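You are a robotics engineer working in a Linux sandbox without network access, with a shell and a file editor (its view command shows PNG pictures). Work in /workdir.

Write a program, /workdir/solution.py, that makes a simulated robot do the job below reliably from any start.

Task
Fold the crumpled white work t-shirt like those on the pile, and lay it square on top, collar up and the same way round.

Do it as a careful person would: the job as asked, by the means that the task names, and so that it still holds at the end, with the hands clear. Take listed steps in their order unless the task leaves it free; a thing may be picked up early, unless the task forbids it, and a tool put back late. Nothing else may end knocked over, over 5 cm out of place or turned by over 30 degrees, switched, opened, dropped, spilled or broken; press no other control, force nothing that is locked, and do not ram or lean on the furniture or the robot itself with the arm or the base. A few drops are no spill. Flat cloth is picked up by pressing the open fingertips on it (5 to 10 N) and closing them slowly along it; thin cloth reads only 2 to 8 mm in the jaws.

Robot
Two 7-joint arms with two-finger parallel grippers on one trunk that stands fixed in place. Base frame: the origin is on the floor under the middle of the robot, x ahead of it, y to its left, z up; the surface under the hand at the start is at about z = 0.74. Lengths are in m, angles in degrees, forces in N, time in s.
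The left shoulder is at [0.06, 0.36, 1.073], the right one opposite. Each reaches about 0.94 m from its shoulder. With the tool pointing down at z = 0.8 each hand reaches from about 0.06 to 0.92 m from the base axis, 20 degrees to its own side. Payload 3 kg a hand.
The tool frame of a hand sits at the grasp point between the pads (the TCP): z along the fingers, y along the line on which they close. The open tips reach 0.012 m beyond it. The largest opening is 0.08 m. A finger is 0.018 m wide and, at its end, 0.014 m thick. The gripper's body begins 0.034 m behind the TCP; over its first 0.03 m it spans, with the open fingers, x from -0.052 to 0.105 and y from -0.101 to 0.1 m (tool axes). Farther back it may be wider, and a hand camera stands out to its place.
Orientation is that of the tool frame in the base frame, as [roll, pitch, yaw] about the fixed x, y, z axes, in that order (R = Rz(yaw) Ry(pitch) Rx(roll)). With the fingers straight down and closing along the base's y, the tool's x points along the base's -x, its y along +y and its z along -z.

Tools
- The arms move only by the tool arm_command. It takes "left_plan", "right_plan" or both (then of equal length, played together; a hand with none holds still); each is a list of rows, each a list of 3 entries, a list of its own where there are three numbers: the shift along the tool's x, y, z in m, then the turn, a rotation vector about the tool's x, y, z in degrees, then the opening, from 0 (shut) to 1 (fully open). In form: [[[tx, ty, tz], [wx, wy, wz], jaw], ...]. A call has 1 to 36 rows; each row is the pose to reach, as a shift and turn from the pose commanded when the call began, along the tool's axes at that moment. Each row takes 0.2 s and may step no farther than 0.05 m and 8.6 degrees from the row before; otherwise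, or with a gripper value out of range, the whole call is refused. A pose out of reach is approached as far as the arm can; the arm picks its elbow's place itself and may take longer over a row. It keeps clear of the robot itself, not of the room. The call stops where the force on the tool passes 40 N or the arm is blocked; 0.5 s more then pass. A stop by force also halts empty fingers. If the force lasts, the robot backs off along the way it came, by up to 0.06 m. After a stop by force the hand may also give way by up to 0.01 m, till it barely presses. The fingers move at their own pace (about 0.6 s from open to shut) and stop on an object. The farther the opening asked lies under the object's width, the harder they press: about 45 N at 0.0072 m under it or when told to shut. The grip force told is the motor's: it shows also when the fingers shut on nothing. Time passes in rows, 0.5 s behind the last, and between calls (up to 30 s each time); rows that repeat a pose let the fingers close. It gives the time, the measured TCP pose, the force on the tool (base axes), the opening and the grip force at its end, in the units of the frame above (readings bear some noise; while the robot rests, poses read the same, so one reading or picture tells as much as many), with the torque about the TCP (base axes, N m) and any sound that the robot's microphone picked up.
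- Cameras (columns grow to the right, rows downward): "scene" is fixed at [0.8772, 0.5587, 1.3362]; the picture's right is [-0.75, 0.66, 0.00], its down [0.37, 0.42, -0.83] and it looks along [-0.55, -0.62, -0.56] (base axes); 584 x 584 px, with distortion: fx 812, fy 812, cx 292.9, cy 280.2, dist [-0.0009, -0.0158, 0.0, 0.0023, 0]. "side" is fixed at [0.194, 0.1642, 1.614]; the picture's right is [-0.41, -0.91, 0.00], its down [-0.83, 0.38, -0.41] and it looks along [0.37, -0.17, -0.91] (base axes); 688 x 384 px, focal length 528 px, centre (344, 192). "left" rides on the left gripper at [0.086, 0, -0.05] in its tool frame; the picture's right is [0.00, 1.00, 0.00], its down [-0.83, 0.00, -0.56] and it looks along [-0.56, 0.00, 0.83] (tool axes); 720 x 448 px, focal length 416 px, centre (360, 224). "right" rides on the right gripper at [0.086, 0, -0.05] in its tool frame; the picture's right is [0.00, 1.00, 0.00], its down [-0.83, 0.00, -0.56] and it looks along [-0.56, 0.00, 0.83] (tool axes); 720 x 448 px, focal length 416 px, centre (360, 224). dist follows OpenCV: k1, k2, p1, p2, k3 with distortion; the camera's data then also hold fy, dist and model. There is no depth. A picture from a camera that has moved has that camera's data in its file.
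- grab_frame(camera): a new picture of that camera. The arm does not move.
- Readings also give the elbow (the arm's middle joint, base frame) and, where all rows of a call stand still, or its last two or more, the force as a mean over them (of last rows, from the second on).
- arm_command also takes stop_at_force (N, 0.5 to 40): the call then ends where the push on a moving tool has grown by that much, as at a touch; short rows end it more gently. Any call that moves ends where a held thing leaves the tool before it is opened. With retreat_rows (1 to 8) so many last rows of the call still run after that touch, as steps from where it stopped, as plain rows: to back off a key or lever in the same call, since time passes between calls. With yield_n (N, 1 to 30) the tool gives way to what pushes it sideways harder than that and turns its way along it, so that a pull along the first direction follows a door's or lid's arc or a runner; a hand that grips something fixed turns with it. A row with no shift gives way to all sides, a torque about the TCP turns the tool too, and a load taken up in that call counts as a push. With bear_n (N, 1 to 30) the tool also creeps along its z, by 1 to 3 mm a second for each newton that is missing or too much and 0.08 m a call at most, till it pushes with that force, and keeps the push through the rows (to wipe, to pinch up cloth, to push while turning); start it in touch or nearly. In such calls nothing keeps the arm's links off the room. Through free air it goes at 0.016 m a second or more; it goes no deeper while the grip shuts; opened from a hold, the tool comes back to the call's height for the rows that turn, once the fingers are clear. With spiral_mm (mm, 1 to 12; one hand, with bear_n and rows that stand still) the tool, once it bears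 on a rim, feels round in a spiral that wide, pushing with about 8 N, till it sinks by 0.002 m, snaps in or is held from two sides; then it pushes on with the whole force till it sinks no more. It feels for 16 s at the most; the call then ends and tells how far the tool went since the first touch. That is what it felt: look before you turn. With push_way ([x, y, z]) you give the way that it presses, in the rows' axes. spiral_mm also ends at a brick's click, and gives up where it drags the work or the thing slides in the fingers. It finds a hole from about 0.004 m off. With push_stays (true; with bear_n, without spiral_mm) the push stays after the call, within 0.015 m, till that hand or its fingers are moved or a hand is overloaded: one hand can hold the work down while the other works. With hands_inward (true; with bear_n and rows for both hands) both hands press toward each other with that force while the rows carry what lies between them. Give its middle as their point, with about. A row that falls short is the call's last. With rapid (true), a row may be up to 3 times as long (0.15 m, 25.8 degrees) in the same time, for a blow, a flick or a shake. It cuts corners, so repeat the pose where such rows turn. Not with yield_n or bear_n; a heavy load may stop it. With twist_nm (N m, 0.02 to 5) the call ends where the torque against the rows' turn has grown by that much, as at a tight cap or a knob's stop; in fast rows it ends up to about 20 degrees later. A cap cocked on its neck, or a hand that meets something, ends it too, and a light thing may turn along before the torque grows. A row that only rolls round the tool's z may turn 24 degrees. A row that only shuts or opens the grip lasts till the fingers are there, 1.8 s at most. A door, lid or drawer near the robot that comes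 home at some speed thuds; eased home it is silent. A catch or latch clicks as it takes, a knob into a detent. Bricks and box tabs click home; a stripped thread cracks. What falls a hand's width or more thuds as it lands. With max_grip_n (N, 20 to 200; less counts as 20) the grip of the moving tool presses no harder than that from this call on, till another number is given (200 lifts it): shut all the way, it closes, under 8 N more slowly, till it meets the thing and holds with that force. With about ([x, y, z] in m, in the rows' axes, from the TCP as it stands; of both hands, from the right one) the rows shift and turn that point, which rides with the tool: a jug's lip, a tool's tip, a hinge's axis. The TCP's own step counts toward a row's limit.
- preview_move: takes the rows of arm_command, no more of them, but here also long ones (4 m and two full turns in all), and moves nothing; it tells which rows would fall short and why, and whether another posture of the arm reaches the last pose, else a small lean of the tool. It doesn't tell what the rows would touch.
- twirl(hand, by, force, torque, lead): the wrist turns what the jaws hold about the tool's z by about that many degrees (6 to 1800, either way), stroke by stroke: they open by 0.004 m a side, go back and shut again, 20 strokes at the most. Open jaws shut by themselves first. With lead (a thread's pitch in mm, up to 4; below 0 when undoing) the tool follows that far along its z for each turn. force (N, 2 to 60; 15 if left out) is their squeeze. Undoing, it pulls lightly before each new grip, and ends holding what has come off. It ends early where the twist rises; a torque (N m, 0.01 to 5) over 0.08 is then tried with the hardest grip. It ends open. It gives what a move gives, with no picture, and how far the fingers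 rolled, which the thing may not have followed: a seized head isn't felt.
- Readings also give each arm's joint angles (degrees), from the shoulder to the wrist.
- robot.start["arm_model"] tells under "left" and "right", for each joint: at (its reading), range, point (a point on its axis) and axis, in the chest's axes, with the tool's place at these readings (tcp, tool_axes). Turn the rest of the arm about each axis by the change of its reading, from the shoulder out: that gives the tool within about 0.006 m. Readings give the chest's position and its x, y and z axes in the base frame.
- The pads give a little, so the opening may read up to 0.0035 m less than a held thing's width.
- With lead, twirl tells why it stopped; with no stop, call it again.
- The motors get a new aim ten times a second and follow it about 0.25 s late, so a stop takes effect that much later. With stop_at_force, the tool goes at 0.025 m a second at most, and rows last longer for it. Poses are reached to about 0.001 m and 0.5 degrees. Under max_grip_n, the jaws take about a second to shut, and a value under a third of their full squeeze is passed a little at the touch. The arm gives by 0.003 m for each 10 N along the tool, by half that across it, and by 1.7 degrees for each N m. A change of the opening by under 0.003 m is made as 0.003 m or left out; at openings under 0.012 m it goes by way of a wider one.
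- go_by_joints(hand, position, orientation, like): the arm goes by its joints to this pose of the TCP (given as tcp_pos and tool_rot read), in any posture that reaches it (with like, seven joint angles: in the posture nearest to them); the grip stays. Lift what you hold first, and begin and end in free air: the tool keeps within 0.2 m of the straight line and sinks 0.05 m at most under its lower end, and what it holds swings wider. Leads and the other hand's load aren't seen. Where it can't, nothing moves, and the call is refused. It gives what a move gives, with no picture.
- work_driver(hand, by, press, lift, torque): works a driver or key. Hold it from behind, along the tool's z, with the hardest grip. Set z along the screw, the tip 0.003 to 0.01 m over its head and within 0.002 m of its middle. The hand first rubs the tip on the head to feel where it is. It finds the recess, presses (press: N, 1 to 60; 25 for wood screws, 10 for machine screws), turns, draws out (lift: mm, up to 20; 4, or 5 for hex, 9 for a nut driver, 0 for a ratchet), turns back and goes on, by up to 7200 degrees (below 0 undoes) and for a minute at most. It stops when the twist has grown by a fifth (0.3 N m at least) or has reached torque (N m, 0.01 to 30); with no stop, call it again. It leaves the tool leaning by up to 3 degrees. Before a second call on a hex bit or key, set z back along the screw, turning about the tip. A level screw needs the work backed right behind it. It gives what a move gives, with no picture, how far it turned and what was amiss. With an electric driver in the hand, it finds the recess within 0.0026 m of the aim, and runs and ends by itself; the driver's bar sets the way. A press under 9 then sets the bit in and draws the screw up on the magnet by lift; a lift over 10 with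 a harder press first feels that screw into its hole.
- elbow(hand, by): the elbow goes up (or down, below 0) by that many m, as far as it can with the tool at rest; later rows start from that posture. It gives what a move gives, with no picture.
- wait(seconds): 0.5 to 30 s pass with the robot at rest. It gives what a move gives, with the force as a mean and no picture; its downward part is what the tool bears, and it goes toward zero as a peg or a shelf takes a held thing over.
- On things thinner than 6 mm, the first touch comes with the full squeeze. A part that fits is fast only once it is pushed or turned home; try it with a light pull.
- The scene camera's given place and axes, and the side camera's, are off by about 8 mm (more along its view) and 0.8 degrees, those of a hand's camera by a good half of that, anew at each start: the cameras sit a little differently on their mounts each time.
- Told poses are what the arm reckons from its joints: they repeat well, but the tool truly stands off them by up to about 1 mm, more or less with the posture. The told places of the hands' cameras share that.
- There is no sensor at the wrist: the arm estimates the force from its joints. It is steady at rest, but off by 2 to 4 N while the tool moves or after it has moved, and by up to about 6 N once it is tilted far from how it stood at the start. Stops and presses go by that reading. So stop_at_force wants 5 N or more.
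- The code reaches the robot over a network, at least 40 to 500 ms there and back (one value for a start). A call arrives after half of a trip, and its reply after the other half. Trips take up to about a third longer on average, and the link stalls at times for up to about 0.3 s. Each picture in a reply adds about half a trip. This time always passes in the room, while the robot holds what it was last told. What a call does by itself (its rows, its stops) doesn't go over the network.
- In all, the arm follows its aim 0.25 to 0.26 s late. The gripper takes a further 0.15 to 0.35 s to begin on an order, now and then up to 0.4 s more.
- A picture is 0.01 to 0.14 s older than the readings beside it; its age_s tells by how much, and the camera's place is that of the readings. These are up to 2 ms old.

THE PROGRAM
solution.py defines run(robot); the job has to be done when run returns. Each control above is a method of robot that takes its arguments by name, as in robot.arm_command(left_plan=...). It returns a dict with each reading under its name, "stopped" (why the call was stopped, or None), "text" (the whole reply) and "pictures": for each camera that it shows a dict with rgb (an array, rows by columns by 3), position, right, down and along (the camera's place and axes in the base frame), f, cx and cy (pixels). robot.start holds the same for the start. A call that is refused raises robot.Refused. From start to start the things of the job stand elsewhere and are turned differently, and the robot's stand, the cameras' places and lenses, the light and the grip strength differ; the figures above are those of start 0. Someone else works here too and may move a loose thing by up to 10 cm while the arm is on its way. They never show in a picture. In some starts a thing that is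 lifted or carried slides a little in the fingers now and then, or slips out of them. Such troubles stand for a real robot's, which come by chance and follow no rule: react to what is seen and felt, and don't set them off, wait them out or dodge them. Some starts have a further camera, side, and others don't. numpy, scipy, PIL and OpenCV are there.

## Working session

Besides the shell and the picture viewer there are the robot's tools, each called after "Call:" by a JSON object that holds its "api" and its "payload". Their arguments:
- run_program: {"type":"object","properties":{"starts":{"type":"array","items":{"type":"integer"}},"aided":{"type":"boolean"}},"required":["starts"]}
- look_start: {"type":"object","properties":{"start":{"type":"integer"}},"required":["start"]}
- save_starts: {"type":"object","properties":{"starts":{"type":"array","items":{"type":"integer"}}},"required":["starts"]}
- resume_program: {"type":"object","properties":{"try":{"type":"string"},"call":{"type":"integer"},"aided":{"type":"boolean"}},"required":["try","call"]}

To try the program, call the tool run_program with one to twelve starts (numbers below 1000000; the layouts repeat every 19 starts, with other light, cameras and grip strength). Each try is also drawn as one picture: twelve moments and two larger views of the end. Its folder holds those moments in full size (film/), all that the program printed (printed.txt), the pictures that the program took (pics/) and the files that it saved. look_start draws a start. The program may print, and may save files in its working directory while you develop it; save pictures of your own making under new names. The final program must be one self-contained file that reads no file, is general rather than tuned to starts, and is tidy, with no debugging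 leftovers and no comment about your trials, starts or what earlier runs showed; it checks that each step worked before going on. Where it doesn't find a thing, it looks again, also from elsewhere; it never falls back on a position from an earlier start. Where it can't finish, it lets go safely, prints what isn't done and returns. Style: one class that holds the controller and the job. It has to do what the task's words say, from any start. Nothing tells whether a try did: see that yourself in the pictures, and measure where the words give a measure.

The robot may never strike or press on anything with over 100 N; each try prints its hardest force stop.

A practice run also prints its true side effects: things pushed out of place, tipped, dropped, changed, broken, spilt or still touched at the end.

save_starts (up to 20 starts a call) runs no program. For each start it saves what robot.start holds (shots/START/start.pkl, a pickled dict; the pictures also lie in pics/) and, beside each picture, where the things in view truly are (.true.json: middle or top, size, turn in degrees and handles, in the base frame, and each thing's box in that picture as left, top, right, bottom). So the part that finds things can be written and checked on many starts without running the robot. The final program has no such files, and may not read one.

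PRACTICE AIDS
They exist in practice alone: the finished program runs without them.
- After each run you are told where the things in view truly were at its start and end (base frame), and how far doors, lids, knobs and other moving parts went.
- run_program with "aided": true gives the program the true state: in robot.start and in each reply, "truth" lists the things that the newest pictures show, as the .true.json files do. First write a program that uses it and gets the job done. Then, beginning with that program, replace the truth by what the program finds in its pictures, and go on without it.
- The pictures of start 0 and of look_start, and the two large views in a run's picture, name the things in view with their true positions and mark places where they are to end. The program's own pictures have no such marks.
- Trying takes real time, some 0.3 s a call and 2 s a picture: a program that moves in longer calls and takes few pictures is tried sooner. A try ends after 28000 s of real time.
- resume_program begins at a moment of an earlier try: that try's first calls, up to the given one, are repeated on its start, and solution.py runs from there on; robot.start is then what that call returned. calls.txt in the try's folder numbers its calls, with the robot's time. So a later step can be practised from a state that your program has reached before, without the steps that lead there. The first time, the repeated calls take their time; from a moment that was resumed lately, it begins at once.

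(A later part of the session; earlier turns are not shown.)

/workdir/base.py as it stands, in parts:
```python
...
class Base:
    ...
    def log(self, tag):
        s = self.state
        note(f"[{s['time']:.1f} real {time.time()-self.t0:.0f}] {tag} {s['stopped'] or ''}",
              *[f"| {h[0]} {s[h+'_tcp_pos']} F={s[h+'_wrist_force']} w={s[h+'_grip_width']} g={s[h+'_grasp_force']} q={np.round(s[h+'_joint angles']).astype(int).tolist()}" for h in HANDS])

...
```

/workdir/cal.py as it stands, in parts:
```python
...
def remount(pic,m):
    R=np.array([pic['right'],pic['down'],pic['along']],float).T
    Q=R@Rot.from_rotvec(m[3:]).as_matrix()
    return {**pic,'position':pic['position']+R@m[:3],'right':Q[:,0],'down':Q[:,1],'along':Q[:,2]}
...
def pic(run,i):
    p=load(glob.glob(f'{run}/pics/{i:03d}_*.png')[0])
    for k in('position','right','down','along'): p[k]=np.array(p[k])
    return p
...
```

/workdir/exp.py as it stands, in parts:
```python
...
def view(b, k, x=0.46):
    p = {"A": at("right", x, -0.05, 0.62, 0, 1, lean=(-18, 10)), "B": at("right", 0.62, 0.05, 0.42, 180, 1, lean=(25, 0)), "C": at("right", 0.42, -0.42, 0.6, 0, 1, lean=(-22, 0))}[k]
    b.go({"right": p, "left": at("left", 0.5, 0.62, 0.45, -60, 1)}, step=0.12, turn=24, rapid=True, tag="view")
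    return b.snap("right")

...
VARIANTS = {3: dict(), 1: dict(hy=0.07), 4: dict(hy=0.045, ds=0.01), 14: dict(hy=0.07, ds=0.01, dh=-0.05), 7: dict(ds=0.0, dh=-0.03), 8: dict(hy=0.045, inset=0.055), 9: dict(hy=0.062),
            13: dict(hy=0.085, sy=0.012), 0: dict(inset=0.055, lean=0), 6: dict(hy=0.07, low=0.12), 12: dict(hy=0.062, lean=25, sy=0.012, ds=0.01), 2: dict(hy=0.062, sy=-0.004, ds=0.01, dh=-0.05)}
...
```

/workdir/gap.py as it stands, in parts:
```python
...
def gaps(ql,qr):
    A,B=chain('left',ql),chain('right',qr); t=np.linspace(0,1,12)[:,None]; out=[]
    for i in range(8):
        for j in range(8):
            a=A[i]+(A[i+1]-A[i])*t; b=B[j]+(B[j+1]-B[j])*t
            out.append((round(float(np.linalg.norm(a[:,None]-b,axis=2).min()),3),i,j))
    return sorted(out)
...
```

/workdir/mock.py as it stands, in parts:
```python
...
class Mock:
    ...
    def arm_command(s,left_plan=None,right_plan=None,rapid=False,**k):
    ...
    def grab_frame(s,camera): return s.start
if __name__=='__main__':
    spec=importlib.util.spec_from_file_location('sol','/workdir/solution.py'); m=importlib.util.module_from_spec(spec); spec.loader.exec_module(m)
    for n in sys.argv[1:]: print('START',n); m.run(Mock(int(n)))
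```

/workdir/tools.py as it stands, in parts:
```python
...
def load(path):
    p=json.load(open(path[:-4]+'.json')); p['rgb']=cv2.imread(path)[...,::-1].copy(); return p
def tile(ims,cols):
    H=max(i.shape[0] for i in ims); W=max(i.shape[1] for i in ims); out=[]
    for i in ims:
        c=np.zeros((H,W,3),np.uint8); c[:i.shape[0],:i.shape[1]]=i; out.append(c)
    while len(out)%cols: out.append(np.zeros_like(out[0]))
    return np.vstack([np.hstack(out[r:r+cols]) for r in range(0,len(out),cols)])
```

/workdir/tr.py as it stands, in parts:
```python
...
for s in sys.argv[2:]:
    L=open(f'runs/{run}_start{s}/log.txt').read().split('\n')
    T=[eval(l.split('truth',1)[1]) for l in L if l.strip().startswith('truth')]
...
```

View /workdir/v/o.jpg

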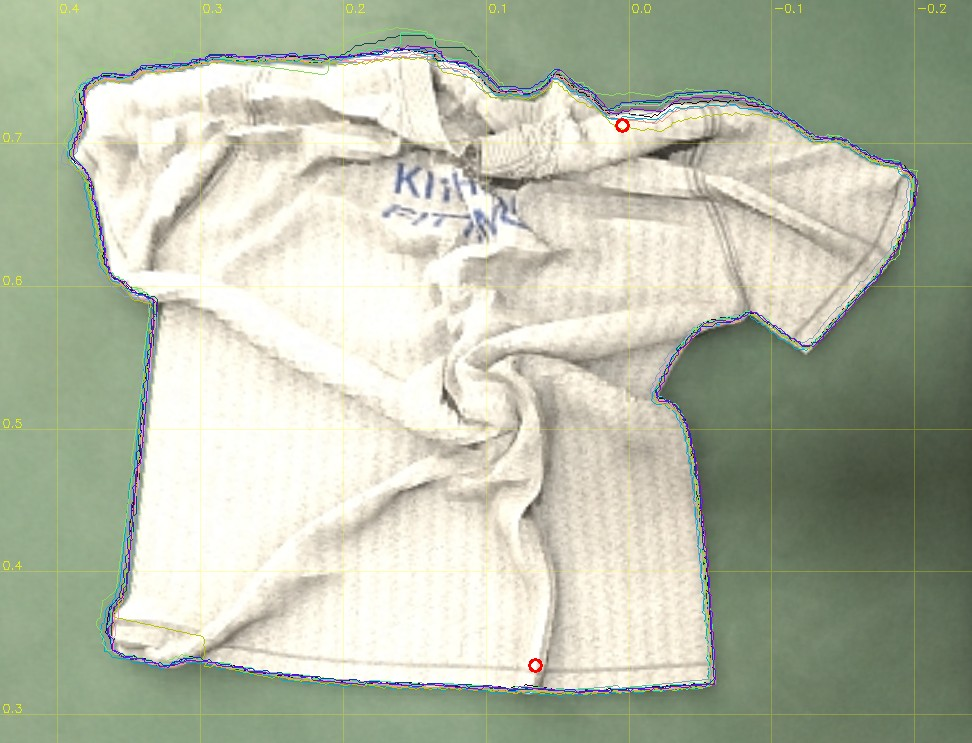

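```bash
cd /workdir && cp exp.py exp012.py && cat > main.py <<'EOF'
"""Fold a crumpled t-shirt and lay it on the pile of folded ones.

The shirt is lifted by one shoulder and the hem, shaken out and laid down in a Z, which turns both sides under.
The strip that this gives is pinched across its middle, lifted so that it folds in two, and laid on the pile, collar first.
"""
from types import SimpleNamespace

import cv2
import numpy as np
from scipy.optimize import least_squares
from scipy.spatial.transform import Rotation as Rot

HANDS = ("left", "right")
SHOULDER = {"left": np.array([0.06, 0.36, 1.073]), "right": np.array([0.06, -0.36, 1.073])}
DOWN = Rot.from_matrix(np.diag([-1.0, 1.0, -1.0]))
TABLE = 0.74
KEEP = np.nan

CELL = 0.002
GRID = np.stack(np.meshgrid(np.arange(0.1, 1.2, CELL), np.arange(-1.0, 1.0, CELL), indexing="ij"), -1)


# Poses. A pose is x, y, z, yaw, lean of the fingertips toward x, lean toward y, jaw; KEEP leaves an entry as it is.

def unit(degrees):
    return np.array([np.cos(np.radians(degrees)), np.sin(np.radians(degrees))])


def heading_of(vector):
    return np.degrees(np.arctan2(vector[1], vector[0]))


def rotation(pose):
    return Rot.from_rotvec([pose[5], -pose[4], 0], degrees=True) * Rot.from_euler("z", pose[3], degrees=True) * DOWN


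def stretch(hand, pose):
    """The distance from shoulder to wrist that a pose asks of the arm."""
    z = rotation(pose).apply([0, 0, 1])
    d = pose[:3] - 0.207 * z - SHOULDER[hand]
    along = d @ z
    return np.hypot(along, np.sqrt(max(d @ d - along ** 2, 0)) - 0.088)


def pose_at(hand, xy, height, yaw, jaw=KEEP, lean=(0, 0), most=70):
    """A pose over the table; the fingers lean further, up to `most`, where the arm needs that to get there."""
    pose = np.array([*xy, TABLE + height, yaw, *lean, jaw], float)
    out = (pose[:3] - SHOULDER[hand])[:2]
    if out[0] < 0.35 and abs(out[1]) > 0.5:
        out[0] = 0
    out *= (1 if stretch(hand, pose) > 0.5 else -1) / np.linalg.norm(out)
    for _ in range(90):
        if 0.24 < stretch(hand, pose) < 0.705 or np.linalg.norm(pose[4:6] + out) > most:
            break
        pose[4:6] += out
    return pose


def jaw_at(jaw):
    return np.array([KEEP] * 6 + [jaw])


def within(hand, xy, radius):
    """The point nearest to xy that is no farther than radius from the hand's shoulder, seen from above."""
    d = xy - SHOULDER[hand][:2]
    return SHOULDER[hand][:2] + d * min(1, radius / np.linalg.norm(d))


# Pictures. They are mapped onto a grid that lies on the table, whose top is green.

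def remounted(picture, offset):
    """The picture with its camera shifted and turned by offset, in the camera's own axes."""
    axes = np.array([picture["right"], picture["down"], picture["along"]], float).T
    right, down, along = (axes @ Rot.from_rotvec(offset[3:]).as_matrix()).T
    return {**picture, "position": picture["position"] + axes @ offset[:3], "right": right, "down": down, "along": along}


def to_pixels(picture, xy, height):
    d = np.concatenate([xy, np.full_like(xy[..., :1], TABLE + height)], -1) - picture["position"]
    scale = picture["f"] / np.maximum(d @ picture["along"], 1e-3)
    return np.stack([picture["cx"] + scale * (d @ picture["right"]), picture["cy"] + scale * (d @ picture["down"])], -1)


def to_table(picture, pixels):
    """Where the pixels' rays meet the table, and how far they run sideways for each metre of height."""
    plane = (pixels - [picture["cx"], picture["cy"]]) / picture["f"]
    ray = plane @ [picture["right"], picture["down"]] + picture["along"]
    slope = ray[:, :2] / ray[:, 2:]
    return picture["position"][:2] + slope * (TABLE - picture["position"][2]), slope


def kernel(size):
    return cv2.getStructuringElement(cv2.MORPH_ELLIPSE, (int(size / CELL) | 1,) * 2)


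def shaped(mask, operation, size):
    return cv2.morphologyEx(mask.astype(np.uint8), operation, kernel(size)) > 0


def top_view(picture, height):
    """The picture as seen from above at this height, with the cells it shows and those that show the table."""
    rgb = picture["rgb"].astype(np.float32)
    soft = cv2.GaussianBlur(rgb, (0, 0), 1.0)
    green = (soft[..., 1] - 0.75 * soft[..., 0] - 0.25 * soft[..., 2]) / (soft.mean(-1) + 8)
    sample, cut = green[:330:4, ::4], 0.075
    for _ in range(4):
        low, high = sample[sample < cut], sample[sample >= cut]
        if min(low.size, high.size) > 300:
            cut = np.clip((np.median(low) + np.median(high)) / 2, 0.03, 0.12)
    pixels = to_pixels(picture, GRID, height).astype(np.float32)
    u, v = pixels[..., 0], pixels[..., 1]
    clear_of_fingers = (v < 328) | ((u > 275) & (u < 470))
    seen = (u > 2) & (u < rgb.shape[1] - 3) & (v > 2) & (v < rgb.shape[0] - 3) & clear_of_fingers
    return SimpleNamespace(rgb=cv2.remap(rgb, u, v, cv2.INTER_LINEAR), seen=seen,
                           green=seen & (cv2.remap(green, u, v, cv2.INTER_LINEAR) > cut))


def hull_of(mask):
    hull = np.zeros(mask.shape, np.uint8)
    if mask.any():
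        cv2.fillConvexPoly(hull, cv2.convexHull(cv2.findNonZero(mask.astype(np.uint8))), 1)
    return hull > 0


def blobs_of(mask, least_area):
    count, labels, stats, _ = cv2.connectedComponentsWithStats(mask.astype(np.uint8), connectivity=4)
    order = sorted(range(1, count), key=lambda k: -stats[k, cv2.CC_STAT_AREA])
    return [labels == k for k in order if stats[k, cv2.CC_STAT_AREA] * CELL ** 2 > least_area]


def shared_points(first, second, patch=10, search=16):
    """Pixels of the same spots in two pictures, and whether each spot lies on the bare table."""
    a, b = top_view(first, 0), top_view(second, 0)
    grey_a, grey_b = (np.log(view.rgb.mean(-1) + 8) for view in (a, b))
    grey_a, grey_b = (cv2.GaussianBlur(g, (0, 0), 0.9) - cv2.GaussianBlur(g, (0, 0), 5) for g in (grey_a, grey_b))
    table = hull_of(shaped(a.green & b.green, cv2.MORPH_OPEN, 0.018))
    usable = np.zeros(table.shape, np.uint8)
    r = patch + search
    usable[r:-r, r:-r] = shaped(table & a.seen & b.seen, cv2.MORPH_ERODE, 3.4 * patch * CELL)[r:-r, r:-r]
    corners = cv2.goodFeaturesToTrack(grey_a, 600, 0.0005, 9, mask=usable, blockSize=7)
    rows = []
    for j, i in ([] if corners is None else corners[:, 0].astype(int)):
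        around = np.s_[i - patch:i + patch + 1, j - patch:j + patch + 1]
        score = cv2.matchTemplate(grey_b[i - r:i + r + 1, j - r:j + r + 1], grey_a[around], cv2.TM_CCOEFF_NORMED)
        p, q = np.unravel_index(score.argmax(), score.shape)
        if score[p, q] > 0.6 and 0 < min(p, q) and max(p, q) < 2 * search:
            before, after = score[[p - 1, p], [q, q - 1]], score[[p + 1, p], [q, q + 1]]
            shift = np.array([p, q]) - search + (before - after) / (2 * (before + after) - 4 * score[p, q] - 1e-9)
            rows.append([*to_pixels(first, GRID[i, j], 0), *to_pixels(second, GRID[i, j] + CELL * shift, 0), a.green[around].all()])
    return np.array(rows, float).reshape(-1, 5)


def mount_offset(pictures):
    """How the camera truly sits on the hand: the offset at which its successive pictures agree."""
    pairs = [(a, b, shared_points(a, b)) for a, b in zip(pictures, pictures[1:])]
    spread = np.array([0.004] * 3 + [0.008] * 3)

    def misfit(offset, tolerance):
        errors = []
        for a, b, points in pairs:
            (p, s), (q, t) = to_table(remounted(a, offset), points[:, :2]), to_table(remounted(b, offset), points[:, 2:4])
            cloth = 1 - points[:, 4]
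            parallax = np.linalg.norm(s - t, axis=1) + 1e-9
            way = (s - t) / parallax[:, None]
            gap = p - q + (s - t) * 0.012 * cloth[:, None]
            errors += [(gap * way).sum(1) / np.hypot(0.001, 0.02 * parallax * cloth),
                       (gap[:, 0] * way[:, 1] - gap[:, 1] * way[:, 0]) / 0.001]
        errors = np.concatenate(errors) / tolerance
        return np.r_[0.3 * tolerance * np.sign(errors) * np.sqrt(np.log1p(errors ** 2)), offset / spread]

    offset = np.zeros(6)
    for tolerance in (8, 3, 1.5, 1):
        offset = least_squares(misfit, offset, x_scale=spread, args=(tolerance,)).x
    return offset


def in_axes(points, heading, origin=0):
    """The points' coordinates along the heading and to its left."""
    return (points - origin) @ unit(heading), (points - origin) @ unit(heading + 90)


def box_of(mask):
    """The smallest rectangle round a mask, with its heading along the long side."""
    centre, (length, width), angle = cv2.minAreaRect(GRID[mask].astype(np.float32))
    if length < width:
        length, width, angle = width, length, angle + 90
    return SimpleNamespace(centre=np.array(centre), heading=(angle + 90) % 180 - 90, length=length, width=width,
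                           fill=mask.sum() * CELL ** 2 / (length * width))


def box_mask(box, margin):
    along, across = in_axes(GRID, box.heading, box.centre)
    return (abs(along) < box.length / 2 + margin) & (abs(across) < box.width / 2 + margin)


def sections(along, across, stations):
    """The right and left edge of a shape at each station along it."""
    cuts = [across[abs(along - station) < 1.5 * CELL] for station in stations]
    return np.array([(cut.min(), cut.max()) if cut.size else (np.nan, np.nan) for cut in cuts]).T


def measure_folded(mask):
    """Middle, size and heading (toward the collar) of a folded shirt; the collar end is the one that isn't full."""
    points, heading = GRID[mask], box_of(mask).heading
    along, across = in_axes(points, heading)
    if (along > along.max() - 0.025).sum() > (along < along.min() + 0.025).sum():
        heading, along, across = heading + 180, -along, -across
    stations = np.linspace(along.min() + 0.04, along.max() - 0.07, 20)
    heading += np.degrees(np.arctan(np.polyfit(stations, sections(along, across, stations).mean(0), 1)[0]))
    along, across = in_axes(points, heading)
    right, left = np.median(sections(along, across, np.linspace(along.min() + 0.04, along.max() - 0.07, 20)), axis=1)
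    centre = unit(heading) * (along.min() + along.max()) / 2 + unit(heading + 90) * (right + left) / 2
    return SimpleNamespace(centre=centre, heading=heading, length=np.ptp(along), width=left - right)


def measure_crumpled(mask):
    """Landmarks of a crumpled shirt: its heading from hem to collar, the hem's right corner, and its near and far outline."""
    rim = GRID[mask & ~shaped(mask, cv2.MORPH_ERODE, 0.006)]
    heading = max(range(-60, 61), key=lambda h: np.exp(-(rim @ unit(h) - (rim @ unit(h)).min()) / 0.01).sum())
    along, across = in_axes(GRID[mask], heading)
    stations = np.arange(across.min(), across.max(), CELL)
    near, far = sections(across, along, stations)
    corner = across[np.argmin(along + across)]
    peaks = far - cv2.GaussianBlur(far[:, None], (1, 0), 1e-3, sigmaY=0.025 / CELL)[:, 0]
    beside_neck = (stations > stations[0] + 0.19) & (stations < stations[0] + 0.30)
    collar = stations[np.argmax(np.where(beside_neck, peaks, -1))]

    def point(edge, station, inward):
        return unit(heading) * (np.interp(station, stations, edge) + inward) + unit(heading + 90) * station

    return SimpleNamespace(mask=mask, heading=heading,
                           hem=lambda offset, inward: point(near, corner + offset, inward),
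                           shoulder=lambda offset, inward: point(far, collar - offset, -inward))


class Unfinished(Exception):
    """A step of the job did not work."""


class ShirtFolder:
    PINCH_FORCE = 7
    PINCH_REACH = 0.845
    HEM_GRIP = 0.129
    SHOULDER_GRIP = 0.048
    SHOULDER_DEPTH = 0.012
    WIPE = 0
    LAY_HEADING = 12
    LAY_SHOULDER, LAY_HEM = 0.012, -0.045
    LAY_LOW, LAY_LEAN = 0.11, 12
    LEAF = 0.365
    INSET = 0.045
    SPLAY = {"left": 12, "right": 12}
    TAUT = 0.003
    OVERHANG = 0.031
    DRAG = 0.0
    SIDE = 0.008

    def __init__(self, robot):
        self.robot = robot
        self.state = robot.start
        self.offset = np.zeros(6)
        self.table = np.zeros(GRID.shape[:2], bool)
        self.pile = None
        self.aim = {}
        for hand in HANDS:
            self.aim[hand] = np.array([0, 0, 0, 0, 0, 0, min(1.0, self.state[hand + "_grip_width"] / 0.08)])
            self.read_pose(hand)

    # Controller

    def read_pose(self, hand):
        """Bring the pose that rows are counted from in line with the readings."""
        aim = self.aim[hand]
        aim[:3] = self.state[hand + "_tcp_pos"]
        measured = Rot.from_euler("xyz", self.state[hand + "_tool_rot"], degrees=True)
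        if np.degrees((measured.inv() * rotation(aim)).magnitude()) > 1.5:
            z = measured.apply([0, 0, 1])
            aim[4:6] = z[:2] / max(np.hypot(*z[:2]), 1e-9) * np.degrees(np.arccos(np.clip(-z[2], -1, 1)))
            aim[3] -= (rotation(aim).inv() * measured).as_rotvec(degrees=True)[2]

    def move(self, *legs, step=0.04, turn=8.0, **options):
        """Go through the legs, each a dict of poses by hand or a number of rows to rest. Tells whether the hands arrived."""
        hands = [hand for hand in HANDS if any(isinstance(leg, dict) and hand in leg for leg in legs)]
        rows = [np.array([self.aim[hand] for hand in hands])]
        for leg in legs:
            start = rows[-1]
            if isinstance(leg, int):
                rows += [start] * leg
                continue
            change = np.nan_to_num(np.array([leg.get(hand, jaw_at(KEEP)) for hand in hands]) - start)
            need = np.maximum(np.linalg.norm(change[:, :3], axis=1) / step,
                              (abs(change[:, 3]) + np.linalg.norm(change[:, 4:6], axis=1)) / turn)
            count = max(1, int(np.ceil(need.max() - 1e-6)))
            rows += [start + change * k / count for k in range(1, count + 1)]
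        for first in range(1, len(rows), 36):
            part = np.array(rows[first:first + 36])
            plans = {}
            for k, hand in enumerate(hands):
                back = rotation(self.aim[hand]).inv()
                plans[hand + "_plan"] = [[back.apply(row[:3] - self.aim[hand][:3]).tolist(),
                                          (back * rotation(row)).as_rotvec(degrees=True).tolist(),
                                          float(np.clip(row[6], 0, 1))] for row in part[:, k]]
            self.state = self.robot.arm_command(**plans, **options)
            for k, hand in enumerate(hands):
                self.aim[hand] = part[-1, k].copy()
                self.read_pose(hand)
            missed = max(np.linalg.norm(self.aim[hand][:3] - part[-1, k, :3]) for k, hand in enumerate(hands))
            if self.state["stopped"] or (missed > 0.015 and "bear_n" not in options):
                return False
        return True

    def hurry(self, *legs):
        return self.move(*legs, step=0.12, turn=24, rapid=True)

    def raised(self, height, hands=HANDS):
        return {hand: np.r_[self.aim[hand][:2], self.aim[hand][2] + height, [KEEP] * 4] for hand in hands}

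    def holding(self, hands=HANDS, least=0.0012):
        return all(self.state[hand + "_grip_width"] > least for hand in hands)

    def pinch(self, poses, cloth):
        """Press the open fingertips on the cloth and shut them. Tells False if the cloth has gone or the jaws are empty."""
        def above(height):
            return {hand: pose + [0, 0, height, 0, 0, 0, 0] for hand, pose in poses.items()}

        self.hurry(above(0.13))
        if self.has_moved(cloth, poses):
            return False
        if not self.move(above(0.06), poses, step=0.035):
            return False
        shutting = [{hand: jaw_at(part * pose[6]) for hand, pose in poses.items()} for part in (1, 0.75, 0.5, 0.25, 0)]
        self.move(4, *shutting, 1, bear_n=self.PINCH_FORCE)
        return self.holding(poses)

    def let_go(self, hands=HANDS, away=None):
        """Open the fingers and lift them off, by the shifts in `away` if given."""
        clear = self.raised(0.09, hands)
        for hand in away or ():
            clear[hand][:2] += away[hand]
        self.move({hand: jaw_at(max(0.4, self.aim[hand][6])) for hand in hands}, clear, step=0.03)

    # Looking

    def picture(self, camera="right"):
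        picture = self.robot.grab_frame(camera=camera)["pictures"][camera]
        return remounted(picture, self.offset * (camera == "right"))

    def look_at(self, xy, from_beyond=False):
        """A picture of this place with the right hand's camera, from the near side or from beyond it."""
        if from_beyond:
            place, height, yaw, turned = within("right", xy + [0.06, -0.04], 0.69), 0.42, 180, -1
        else:
            place, height, yaw, turned = within("right", xy - [0.05, 0], 0.5), 0.6, 0, 1
        ahead = xy - place + [0.06 * turned, 0]
        lean = np.degrees(np.arctan(ahead / (height + 0.07))) * [1, 0.7] - [31 * turned, 0]
        self.hurry({"right": pose_at("right", place, height, yaw, 1, lean), "left": pose_at("left", (0.5, 0.62), 0.45, -60, 1)})
        return self.picture()

    def things(self, pictures, height, without=None):
        """What lies on the table in these pictures, largest first, each with whether it is wholly in view."""
        views = [top_view(picture, height) for picture in pictures]
        green = np.any([view.green for view in views], axis=0)
        seen = np.any([view.seen for view in views], axis=0)
        for patch in blobs_of(shaped(green, cv2.MORPH_OPEN, 0.01), 0.01):
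            self.table |= patch
        cloth = shaped(hull_of(self.table), cv2.MORPH_ERODE, 0.01) & seen & ~green
        if without is not None:
            cloth &= ~box_mask(without, 0.015)
        return [(blob, (shaped(blob, cv2.MORPH_DILATE, 0.01) & ~seen).sum() < 30)
                for blob in blobs_of(shaped(cloth, cv2.MORPH_OPEN, 0.006), 0.02)]

    def has_moved(self, mask, cameras):
        """Whether the table shows where this cloth was."""
        core = shaped(mask, cv2.MORPH_ERODE, 0.03)
        bare = np.any([top_view(self.picture(camera), 0.005).green for camera in cameras], axis=0)
        return shaped(core & bare, cv2.MORPH_OPEN, 0.006).sum() * CELL ** 2 > 0.0008

    def survey(self):
        """Look over the table, learn from the pictures how the camera sits, and find the pile and the shirt."""
        pictures = [self.look_at(np.array(place)) for place in ((0.5, -0.45), (0.57, 0.05))]
        found = self.things(pictures, 0.005)
        pictures.append(self.look_at(GRID[found[0][0]].mean(0) if found else np.array([0.57, 0.05]), from_beyond=True))
        self.offset = mount_offset(pictures)
        pictures = [remounted(picture, self.offset) for picture in pictures]
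        self.find_pile(pictures[:2])
        return measure_crumpled(self.find_shirt(pictures))

    def find_pile(self, pictures):
        for place in ((0.5, -0.6), (0.6, -0.35), (0.55, 0.0), (0.55, 0.35), None):
            boxes = [(box_of(blob), blob, whole) for blob, whole in self.things(pictures, 0.025)]
            boxes = [entry for entry in boxes if entry[0].fill > 0.85 and entry[0].length < 0.45]
            if boxes:
                box, blob, whole = max(boxes, key=lambda entry: entry[0].fill)
                if whole:
                    self.pile = measure_folded(blob)
                    return
                place = place and box.centre
            if place is not None:
                pictures = pictures + [self.look_at(np.array(place))]
        raise Unfinished("the pile of folded shirts was not found")

    def find_shirt(self, pictures):
        """The cells that the work shirt covers."""
        for place in ((0.57, 0.05), (0.57, 0.35), (0.57, -0.3), None):
            found = self.things(pictures, 0.005, without=self.pile)
            if found and found[0][1]:
                return found[0][0]
            if place is not None:
                pictures = pictures + [self.look_at(GRID[found[0][0]].mean(0) if found else np.array(place))]
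        raise Unfinished("the work shirt was not found")

    def look_at_crumpled(self, shirt):
        middle = GRID[shirt.mask].mean(0)
        return measure_crumpled(self.find_shirt([self.look_at(middle), self.look_at(middle, from_beyond=True)]))

    # The job

    def shoulder_pose(self, shirt, xy):
        pose = pose_at("right", xy, 0.02, shirt.heading + 180, 0.55, most=35)
        if np.linalg.norm(pose[4:6]) > 20:
            pose[3] = 180 + heading_of(pose[4:6])
        return pose

    def bring_into_reach(self, shirt):
        """Draw the shirt nearer by its sleeve until the right hand can pinch the shoulder."""
        def distance(offset):
            return np.linalg.norm(shirt.shoulder(offset, 0.02) - SHOULDER["right"][:2])

        for _ in range(3):
            excess = distance(self.SHOULDER_GRIP) - self.PINCH_REACH
            if excess < 0:
                return shirt
            offset = next((d for d in (0.13, 0.16, 0.19) if distance(d) < self.PINCH_REACH), 0.21)
            pose = self.shoulder_pose(shirt, shirt.shoulder(offset, 0.03))
            if self.pinch({"right": pose}, shirt.mask):
                end = pose[:2] + (0.05 + 1.5 * excess) * unit(shirt.heading - 130)
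                self.move(self.raised(0.012, ["right"]), {"right": pose_at("right", end, 0.03, pose[3])}, step=0.02)
            self.let_go(["right"])
            shirt = self.look_at_crumpled(shirt)
        raise Unfinished("the shirt's shoulder is out of reach")

    def smooth_hem(self, shirt):
        """Stroke the hem's right corner outward, so that the hem lies flat where it will be gripped."""
        start = shirt.hem(0.04, 0.035)
        poses = [pose_at("right", start + d * unit(shirt.heading - 90), h, shirt.heading + 180, 0, (-12, 0))
                 for d, h in ((0, 0.12), (0, 0.018), (self.WIPE, 0.018))]
        self.hurry({"right": poses[0]})
        self.move({"right": poses[1]}, step=0.035)
        self.move(5, {"right": poses[2]}, step=0.012, bear_n=5)
        self.move(self.raised(0.1, ["right"]))
        return self.look_at_crumpled(shirt)

    def grip_side(self, shirt):
        """Take the right shoulder in the right hand and the hem below it in the left."""
        for _ in range(4):
            shirt = self.bring_into_reach(shirt)
            poses = {"right": self.shoulder_pose(shirt, shirt.shoulder(self.SHOULDER_GRIP, self.SHOULDER_DEPTH)),
                     "left": pose_at("left", shirt.hem(self.HEM_GRIP, 0.017), 0.018, shirt.heading - 90, 0.55, most=29)}
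            if self.pinch(poses, shirt.mask):
                return
            self.let_go()
            shirt = self.look_at_crumpled(shirt)
        raise Unfinished("the shirt could not be gripped")

    def lay_in_z(self):
        """Lift the shirt by its fold line, shake it out and lay it away and back, so that both sides end underneath."""
        heading, top, width = self.LAY_HEADING, 0.55, 0.28
        away, along = unit(heading), unit(heading + 90)
        origin = np.array([0.55, max(-0.17, self.pile.centre[1] + 0.24)])

        def line(out, height, span, bulge=0, sag=0.015, lean=0):
            shoulder, hem = bulge * self.LAY_SHOULDER, bulge * self.LAY_HEM
            return {"right": pose_at("right", origin + (out + shoulder) * away, height + shoulder, heading + 90, lean=lean * away),
                    "left": pose_at("left", origin + span * along + (out + hem) * away, height + sag + hem, heading - 180,
                                    lean=lean * away)}

        self.move(self.raised(0.1), line(0.06, top, 0.56))
        self.move(line(0.06, top, 0.635), step=0.02, stop_at_force=8)
        span = np.linalg.norm((self.aim["left"] - self.aim["right"])[:2]) - 0.008
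        self.move(*[line(out, top, span) for out in (0.06, 0.01, 0.11, 0.11, -0.02, -0.02, 0.01)], step=0.14, turn=20, rapid=True)
        self.move(line(2 * width - top, top, span), 3)
        lean = self.LAY_LEAN
        self.move(line(width, width, span, 1), line(width, width - 0.005, span, 1), line(0.16, self.LAY_LOW, span, 0, 0.005, lean),
                  line(0.1, 0.05, span, 0, 0.005, lean), line(0, 0.028, span, 0, 0, lean), step=0.03)
        self.let_go()
        return origin + span / 2 * along + width / 2 * away

    def measure_strip(self, middle):
        """The strip's heading from collar to hem, and the middle and width of the line on which it is to fold."""
        mask = self.find_shirt([self.look_at(middle)])
        heading = box_of(mask).heading % 180
        for _ in range(2):
            along, across = in_axes(GRID[mask], heading)
            stations = along.min() + np.linspace(0.06, self.LEAF, 12)
            right, left = sections(along, across, stations)
            slope = np.polyfit(stations, (right + left) / 2, 1)[0]
            centre = unit(heading) * stations[-1] + unit(heading + 90) * (right[-1] + left[-1]) / 2
            heading += np.degrees(np.arctan(slope))
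        return SimpleNamespace(mask=mask, heading=heading, centre=centre, width=left[-1] - right[-1], length=np.ptp(along))

    def abreast(self, centre, heading, height, span, jaw=KEEP, most=70):
        """Both hands across a strip that runs along the heading, their wrists leaning apart."""
        out = unit(heading - 90)
        return {hand: pose_at(hand, centre + side * span / 2 * out, height, heading - 180 - 90 * side, jaw,
                              -side * self.SPLAY[hand] * out, max(most, self.SPLAY[hand])) for hand, side in zip(HANDS, (1, -1))}

    def over_pile(self, span, hanging, most_lean):
        """The hands when this length of the shirt still hangs. They tilt it toward the left arm as far as that arm needs."""
        pile = self.pile
        ahead, left, up = np.r_[unit(pile.heading), 0], np.r_[unit(pile.heading + 90), 0], np.array([0, 0, 1.0])
        free = min(hanging, self.LEAF + 0.005)
        foot = (np.r_[pile.centre, 0.06 + 0.012 * max(0, 1 - hanging / 0.03) + hanging - free] + self.SIDE * free / self.LEAF * left
                + (self.OVERHANG - pile.length / 2 + free * (1.02 + self.DRAG / self.LEAF) - min(0.03, 0.6 * hanging)) * ahead)
        for k in range(100):
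            tilt = min(k, 30 * min(1, hanging / 0.12))
            cos, sin = unit(tilt)
            sideways = np.r_[unit(pile.heading + 90 + tilt), 0]
            poses = {}
            for hand, side in zip(HANDS, (1, -1)):
                place = (foot + 0.004 * (k - tilt) * left + (free * sin + side * span / 2 * cos) * sideways
                         + (free * cos - side * span / 2 * sin) * up)
                tip = 15 * max(0, 1 - hanging / 0.3) if hand == "right" else np.clip((0.325 - place[0]) * 280, 0, 20)
                lean = -(side * self.SPLAY[hand] + tilt) * sideways[:2] - [tip, 0]
                poses[hand] = pose_at(hand, place[:2], place[2], pile.heading + tilt - 90 * side, KEEP, lean, most_lean)
            if stretch("left", poses["left"]) < 0.708:
                break
        return poses

    def grip_across(self, strip):
        """Pinch all layers of the strip near both edges, on the line where it is to fold."""
        for _ in range(4):
            span = strip.width - 2 * self.INSET
            if self.pinch(self.abreast(strip.centre, strip.heading, 0.024, span, 1.0, 25), strip.mask):
                return strip, span
            self.let_go()
            strip = self.measure_strip(strip.centre)
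        raise Unfinished("the strip could not be gripped")

    def lay_on_pile(self, strip, span):
        top, span = 0.45, span + self.TAUT
        self.move(*[self.abreast(strip.centre, strip.heading, height, span) for height in (0.08, top)], step=0.035)
        turning = [self.abreast(strip.centre + (np.array([0.6, -0.1]) - strip.centre) * part,
                                strip.heading + (self.pile.heading + 180 - strip.heading) * part, top, span)
                   for part in (0.25, 0.5, 0.75, 1)]
        self.move(*turning, self.over_pile(span, self.LEAF + 0.025, 60), 4, step=0.035)
        self.picture()
        self.move(*[self.over_pile(span, hanging, min(60, 46 + 200 * hanging)) for hanging in np.linspace(0.35, 0, 8)], step=0.03)
        self.let_go(away={"left": (0.02, 0.04), "right": (0.02, 0)})
        self.hurry({"left": pose_at("left", (0.45, -0.05), 0.3, -90), "right": pose_at("right", (0.45, self.pile.centre[1] - 0.05), 0.3, 60)})

    def do_job(self):
        shirt = self.survey()
        if self.WIPE:
            shirt = self.smooth_hem(shirt)
        self.grip_side(shirt)
        strip = self.measure_strip(self.lay_in_z())
        self.lay_on_pile(*self.grip_across(strip))
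        self.look_at(self.pile.centre)


def run(robot):
    ShirtFolder(robot).do_job()
EOF
cat > devpart.py <<'EOF'


# ---- dev ----
import sys, time, traceback, pickle
def note(*a):
    with open("log.txt", "a") as f: print(*a, file=f)
CENTRES = np.array([[0.578, 0.126], [0.666, 0.024], [0.604, 0.107], [0.567, -0.074], [0.546, -0.019], [0.554, 0.088], [0.545, 0.146], [0.649, 0.069], [0.659, 0.081], [0.695, 0.155], [0.537, 0.046], [0.535, 0.09], [0.514, 0.0], [0.577, 0.044], [0.606, 0.049], [0.571, 0.104], [0.532, 0.087], [0.567, 0.066], [0.508, 0.079]])
PILES = np.array([[0.469, -0.394], [0.569, -0.494], [0.519, -0.444], [0.469, -0.594], [0.469, -0.544], [0.469, -0.444], [0.419, -0.394], [0.569, -0.444], [0.569, -0.444], [0.569, -0.394], [0.419, -0.494], [0.419, -0.444], [0.419, -0.544], [0.469, -0.494], [0.519, -0.494], [0.469, -0.444], [0.419, -0.444], [0.469, -0.494], [0.419, -0.444]])
MEANS = None
class Dev(ShirtFolder):
    def caller(self):
        f = sys._getframe(2); names = []
        while f and len(names) < 2:
            if f.f_code.co_name not in ("hurry", "move", "picture", "<listcomp>"): names.append(f.f_code.co_name)
            f = f.f_back
        return "<".join(names)
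    def move(self, *legs, **o):
        ok = super().move(*legs, **o); s = self.state
        note(f"[{s['time']:.1f}] {self.caller()} {'' if ok else 'FAIL'} {s['stopped'] or ''}",
             *[f"| {h[0]} {s[h+'_tcp_pos']} F={s[h+'_wrist_force']} w={s[h+'_grip_width']} g={s[h+'_grasp_force']} q={np.round(s[h+'_joint angles']).astype(int).tolist()}" for h in HANDS])
        if any(k in s["text"].lower() for k in ("slid", "slip", "sound", "thud", "left the")): note("   TEXT", [l for l in s["text"].split("\n") if not l.startswith(("left_", "right_", "chest", "time"))])
        return ok
    def picture(self, camera="right"):
        p = super().picture(camera); self.shots = getattr(self, "shots", [])
        self.shots.append((self.caller(), camera, np.round(self.state["time"], 1))); note("   pic", len(self.shots), self.shots[-1])
        return p
    def survey(self):
        shirt = super().survey()
        m = GRID[shirt.mask].mean(0)
        n = int(np.argmin(np.linalg.norm(CENTRES - (m - SHIFT), axis=1) + np.linalg.norm(PILES - self.pile.centre, axis=1)))
        V = VARIANTS.get(n, {}); self.__dict__.update(V)
        note("VARIANT", n, V); note("OFFSET", self.offset.round(5).tolist()); note("PILE", self.pile); note("SHIRT", m.round(3), shirt.heading)
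        return shirt
    def measure_strip(self, middle):
        s = super().measure_strip(middle); note("STRIP", s.centre.round(4).tolist(), round(s.heading, 1), round(s.width, 3), round(s.length, 3)); return s
    def do_job(self):
        super().do_job()
        self.hurry({"right": pose_at("right", self.pile.centre + [-0.02, 0.14], 0.5, 0, 1, (-24, -12))}); self.picture()
SHIFT = np.array([-0.017, 0.0])
def run(robot):
    try: Dev(robot).do_job()
    except Exception: note(traceback.format_exc()); print(traceback.format_exc()[-300:])
EOF
cat > tper.py <<'EOF'
import glob,json,numpy as np,time,sys
exec(open('main.py').read()); exec(open('devpart.py').read())
from cal import pic
REF = np.array([[0.347, 0.364], [0.322, -0.059], [0.681, -0.191], [0.73, 0.374]])
class R: start=__import__('pickle').load(open('shots/0/start.pkl','rb'))
np.set_printoptions(suppress=True)
for run in sorted(glob.glob('runs/012_*')):
    n=int(run.split('start')[1])%19
    f=sorted(p for p in glob.glob(run+'/pics/*_right.png') if '/000' not in p)[:3]
    pics=[pic(run,int(p.split('/')[-1][:3])) for p in f]
    t=[t for t in sum([json.load(open(f))['things'] for f in glob.glob(f'shots/{n}/pics/*.true.json')],[]) if 'work' in t['name']][0]
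    c=np.array(t['own_corners'])[:,:2]; a_=REF-REF.mean(0); b_=c-c.mean(0)
    a=np.arctan2((a_[:,0]*b_[:,1]-a_[:,1]*b_[:,0]).sum(),(a_*b_).sum()); Rm=np.array([[np.cos(a),-np.sin(a)],[np.sin(a),np.cos(a)]])
    T=lambda p:((p-c.mean(0))@Rm+REF.mean(0)).round(3)
    b=ShirtFolder(R); it=iter(pics); b.look_at=lambda *a,**k:next(it); t0=time.time()
    try: s=b.survey()
    except StopIteration: print(run,'needs more',b.pile); continue
    p=b.pile
    print(run[5:],'pile',((p.centre-PILES[n])*1000).round(0),'%.1f %.3f %.3f'%(p.heading,p.length,p.width),'| hd %.1f'%(s.heading-np.degrees(a)),T(s.hem(0.129,0.017)),T(s.shoulder(0.048,0.012)),(GRID[s.mask].mean(0)-CENTRES[n]).round(3),'t %.1f'%(time.time()-t0))
EOF
python3 tper.py
```

```text
012_start19 pile [-4. -1.] 0.6 0.360 0.280 | hd -2.0 [0.333 0.073] [0.704 0.002] [-0.032  0.003] t 1.3
runs/012_start20 needs more None
012_start21 pile [-2. -1.] 0.2 0.362 0.282 | hd -2.3 [0.335 0.069] [0.709 0.002] [-0.03  -0.001] t 1.0
012_start22 pile [-4.  1.] -0.2 0.362 0.286 | hd -3.1 [0.333 0.076] [0.714 0.002] [-0.031  0.002] t 1.1
012_start23 pile [-3. -1.] -0.0 0.364 0.286 | hd -3.3 [0.333 0.069] [0.705 0.003] [-0.032 -0.001] t 1.1
012_start25 pile [-0.  2.] 0.6 0.365 0.282 | hd -4.2 [0.334 0.074] [0.71  0.009] [-0.028  0.01 ] t 1.2
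runs/012_start26 needs more None
runs/012_start27 needs more None
runs/012_start28 needs more namespace(centre=array([ 0.56098526, -0.39500386]), heading=np.float64(0.012992240029747413), length=np.float64(0.3619981766342687), width=np.float64(0.28198548027865283))
runs/012_start31 needs more namespace(centre=array([ 0.41788472, -0.54506401]), heading=np.float64(0.11600929380201012), length=np.float64(0.3639668579909867), width=np.float64(0.2859811910741906))
012_start32 pile [-3. -2.] 0.0 0.364 0.284 | hd -3.5 [0.334 0.072] [ 0.717 -0.   ] [-0.029  0.004] t 1.1
012_start33 pile [-5. -2.] 0.0 0.360 0.284 | hd -3.1 [0.333 0.068] [ 0.712 -0.002] [-0.029 -0.001] t 1.1
```

```bash
cd /workdir && sed -i 's/^SHIFT = .*/SHIFT = np.array([-0.03, 0.002])/' devpart.py && cat > mock2.py <<'EOF'
import sys,importlib.util,numpy as np,json,glob,cv2,os
from scipy.spatial.transform import Rotation as Rot
import mock,kin,gap
from cal import pic,remount
spec=importlib.util.spec_from_file_location('sol','/workdir/solution.py'); m=importlib.util.module_from_spec(spec); spec.loader.exec_module(m)
m.note=(lambda *a:print('  ',*a) if a and (str(a[0])[:5] in('VARIA','PILE','STRIP','Trace') or 'FAIL' in str(a[0])) else None)
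REF=np.array([[0.347,0.364],[0.322,-0.059],[0.681,-0.191],[0.73,0.374]])
def sprite(run,i,h,test):
    p=remount(pic(f'runs/{run}',i),np.load(f'dev/m_{run}.npy')); v=m.top_view(p,h)
    b=[b for b in m.blobs_of(m.shaped(v.seen&~v.green&(m.GRID[...,0]>test[2]),cv2.MORPH_OPEN,0.01),0.02) if b[int((test[0]-0.1)/0.002),int((test[1]+1)/0.002)]][0]
    return v.rgb,b
SH=sprite('012_start19',4,0.005,(0.5,0.1,0.275)); PI=sprite('012_start19',2,0.025,(0.469,-0.394,0.275)); ST=sprite('012_start20',23,0.005,(0.6,0.15,0.375))
rng=np.random.default_rng(0); TEX=cv2.GaussianBlur(rng.normal(0,1,m.GRID.shape[:2]).astype(np.float32),(0,0),2)*25
def put(W,spr,src,dst,deg):
    R=Rot.from_euler('z',-deg,degrees=True).as_matrix()[:2,:2]; Q=(m.GRID-dst)@R.T+src
    i,j=((Q[...,0]-0.1)/0.002).astype(np.float32),((Q[...,1]+1)/0.002).astype(np.float32)
    k=cv2.remap(spr[1].astype(np.uint8),j,i,cv2.INTER_NEAREST)>0; W[k]=cv2.remap(spr[0],j,i,cv2.INTER_LINEAR)[k]
class M2(mock.Mock):
    def __init__(s,n,pile=None):
        super().__init__(n); s.pile=np.array(m.PILES[n] if pile is None else pile)
        t=[t for t in sum([json.load(open(f))['things'] for f in glob.glob(f'shots/{n}/pics/*.true.json')],[]) if 'work' in t['name']][0]
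        c=np.array(t['own_corners'])[:,:2]; A=REF-REF.mean(0); B=c-c.mean(0)
        s.shirt=[SH,REF.mean(0),c.mean(0),np.degrees(np.arctan2((A[:,0]*B[:,1]-A[:,1]*B[:,0]).sum(),(A*B).sum()))]; s.held=None; s.mingap=9; s.npic=0
    def arm_command(s,**k):
        before={h:s.p[h][0][:2].copy() for h in s.p}
        opening=[h for h in s.p if k.get(h+'_plan') and k[h+'_plan'][0][2]>0.2 and s.st[h+'_grip_width']<0.01 and s.p[h][0][2]<0.83]
        r=super().arm_command(**k); r['stopped']=None; r['text']=''
        for h in s.p:
            r[h+'_joint angles']=s.q[h].tolist()
            if r[h+'_grip_width']<0.005: r[h+'_grip_width']=0.007
        g=[x for x in gap.gaps(s.q['left'],s.q['right']) if x[2]<2][0][0]; s.mingap=min(s.mingap,g)
        if 'bear_n' in k: s.held=before
        if len(opening)==1 and s.held is not None and s.shirt[0] is SH and before['right'][0]>0.55: s.shirt[2]=s.shirt[2]+0.8*(before['right']-s.held['right'])
        if len(opening)==2:
            d=before['left']-before['right']
            if np.linalg.norm(d)>0.45: s.shirt=[ST,np.array([0.55,-0.17]),before['right'],m.heading_of(d)-102]
            else: s.shirt=[PI,np.array([0.469,-0.394]),s.pile,0]; print('   release',{h:v.round(3).tolist() for h,v in before.items()})
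        return r
    def grab_frame(s,camera):
        s.npic+=1
        W=np.zeros(m.GRID.shape[:2]+(3,),np.float32)+[120,112,100]; X,Y=m.GRID[...,0],m.GRID[...,1]; px,py=s.pile
        t=(X>px-0.205)&(X<px+0.495)&(Y>py-0.225)&(Y<py+1.17); W[t]=(np.array([90,125,95])+TEX[...,None])[t]
        put(W,PI,np.array([0.469,-0.394]),s.pile,0); put(W,*s.shirt)
        P,R=s.p[camera if camera in s.p else 'right']
        p=dict(position=P+R.apply([0.086,0,-0.05]),right=R.apply([0,1,0.]),down=R.apply([-0.829,0,-0.559]),along=R.apply([-0.559,0,0.829]),f=416.,cx=360.,cy=224.)
        uv=np.stack(np.meshgrid(np.arange(720.),np.arange(448.)),-1).reshape(-1,2); Q=m.to_table(p,uv)[0].reshape(448,720,2)
        p['rgb']=cv2.remap(W.astype(np.float32),((Q[...,1]+1)/0.002).astype(np.float32),((Q[...,0]-0.1)/0.002).astype(np.float32),cv2.INTER_LINEAR,borderValue=(120,112,100)).clip(0,255).astype(np.uint8)
        p['rgb'][365:,30:185]=40; p['rgb'][365:,505:670]=40; s.pics=getattr(s,'pics',[])+[p['rgb'][::2,::2,::-1]]
        return {**s.st,'pictures':{camera:p}}
import tools
ims=[]
for a in sys.argv[1:]:
    n,*pl=a.split(','); print('START',a); r=M2(int(n),[float(x) for x in pl] or None); m.run(r); print('   time %.0f pics %d gap %.3f'%(r.st['time'],r.npic,r.mingap)); ims+=r.pics
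cv2.imwrite('v/o.jpg',tools.tile(ims[:32],4),[1,80])
EOF
cat > variants.py <<'EOF'
VARIANTS = {}
EOF
cat main.py devpart.py variants.py > solution.py; python3 mock2.py 9 12 2>&1 | cut -c1-220
```

```text
START 9
   VARIANT 9 {}
   PILE namespace(centre=array([ 0.55594047, -0.39187038]), heading=np.float64(3.3446720034134945), length=np.float64(0.34416607487322753), width=np.float64(0.25610202969610685))
   STRIP [0.5878, 0.2089] 100.6 0.265 0.692
   release {'left': [0.41, -0.311], 'right': [0.42, -0.489]}
   time 69 pics 14 gap 0.370
START 12
   VARIANT 12 {}
   PILE namespace(centre=array([ 0.41435408, -0.54076088]), heading=np.float64(0.6580291337087998), length=np.float64(0.3458163982263657), width=np.float64(0.2679241223798815))
   STRIP [0.5878, 0.1909] 100.6 0.265 0.693
   release {'left': [0.271, -0.453], 'right': [0.273, -0.631]}
   time 60 pics 12 gap 0.255
```

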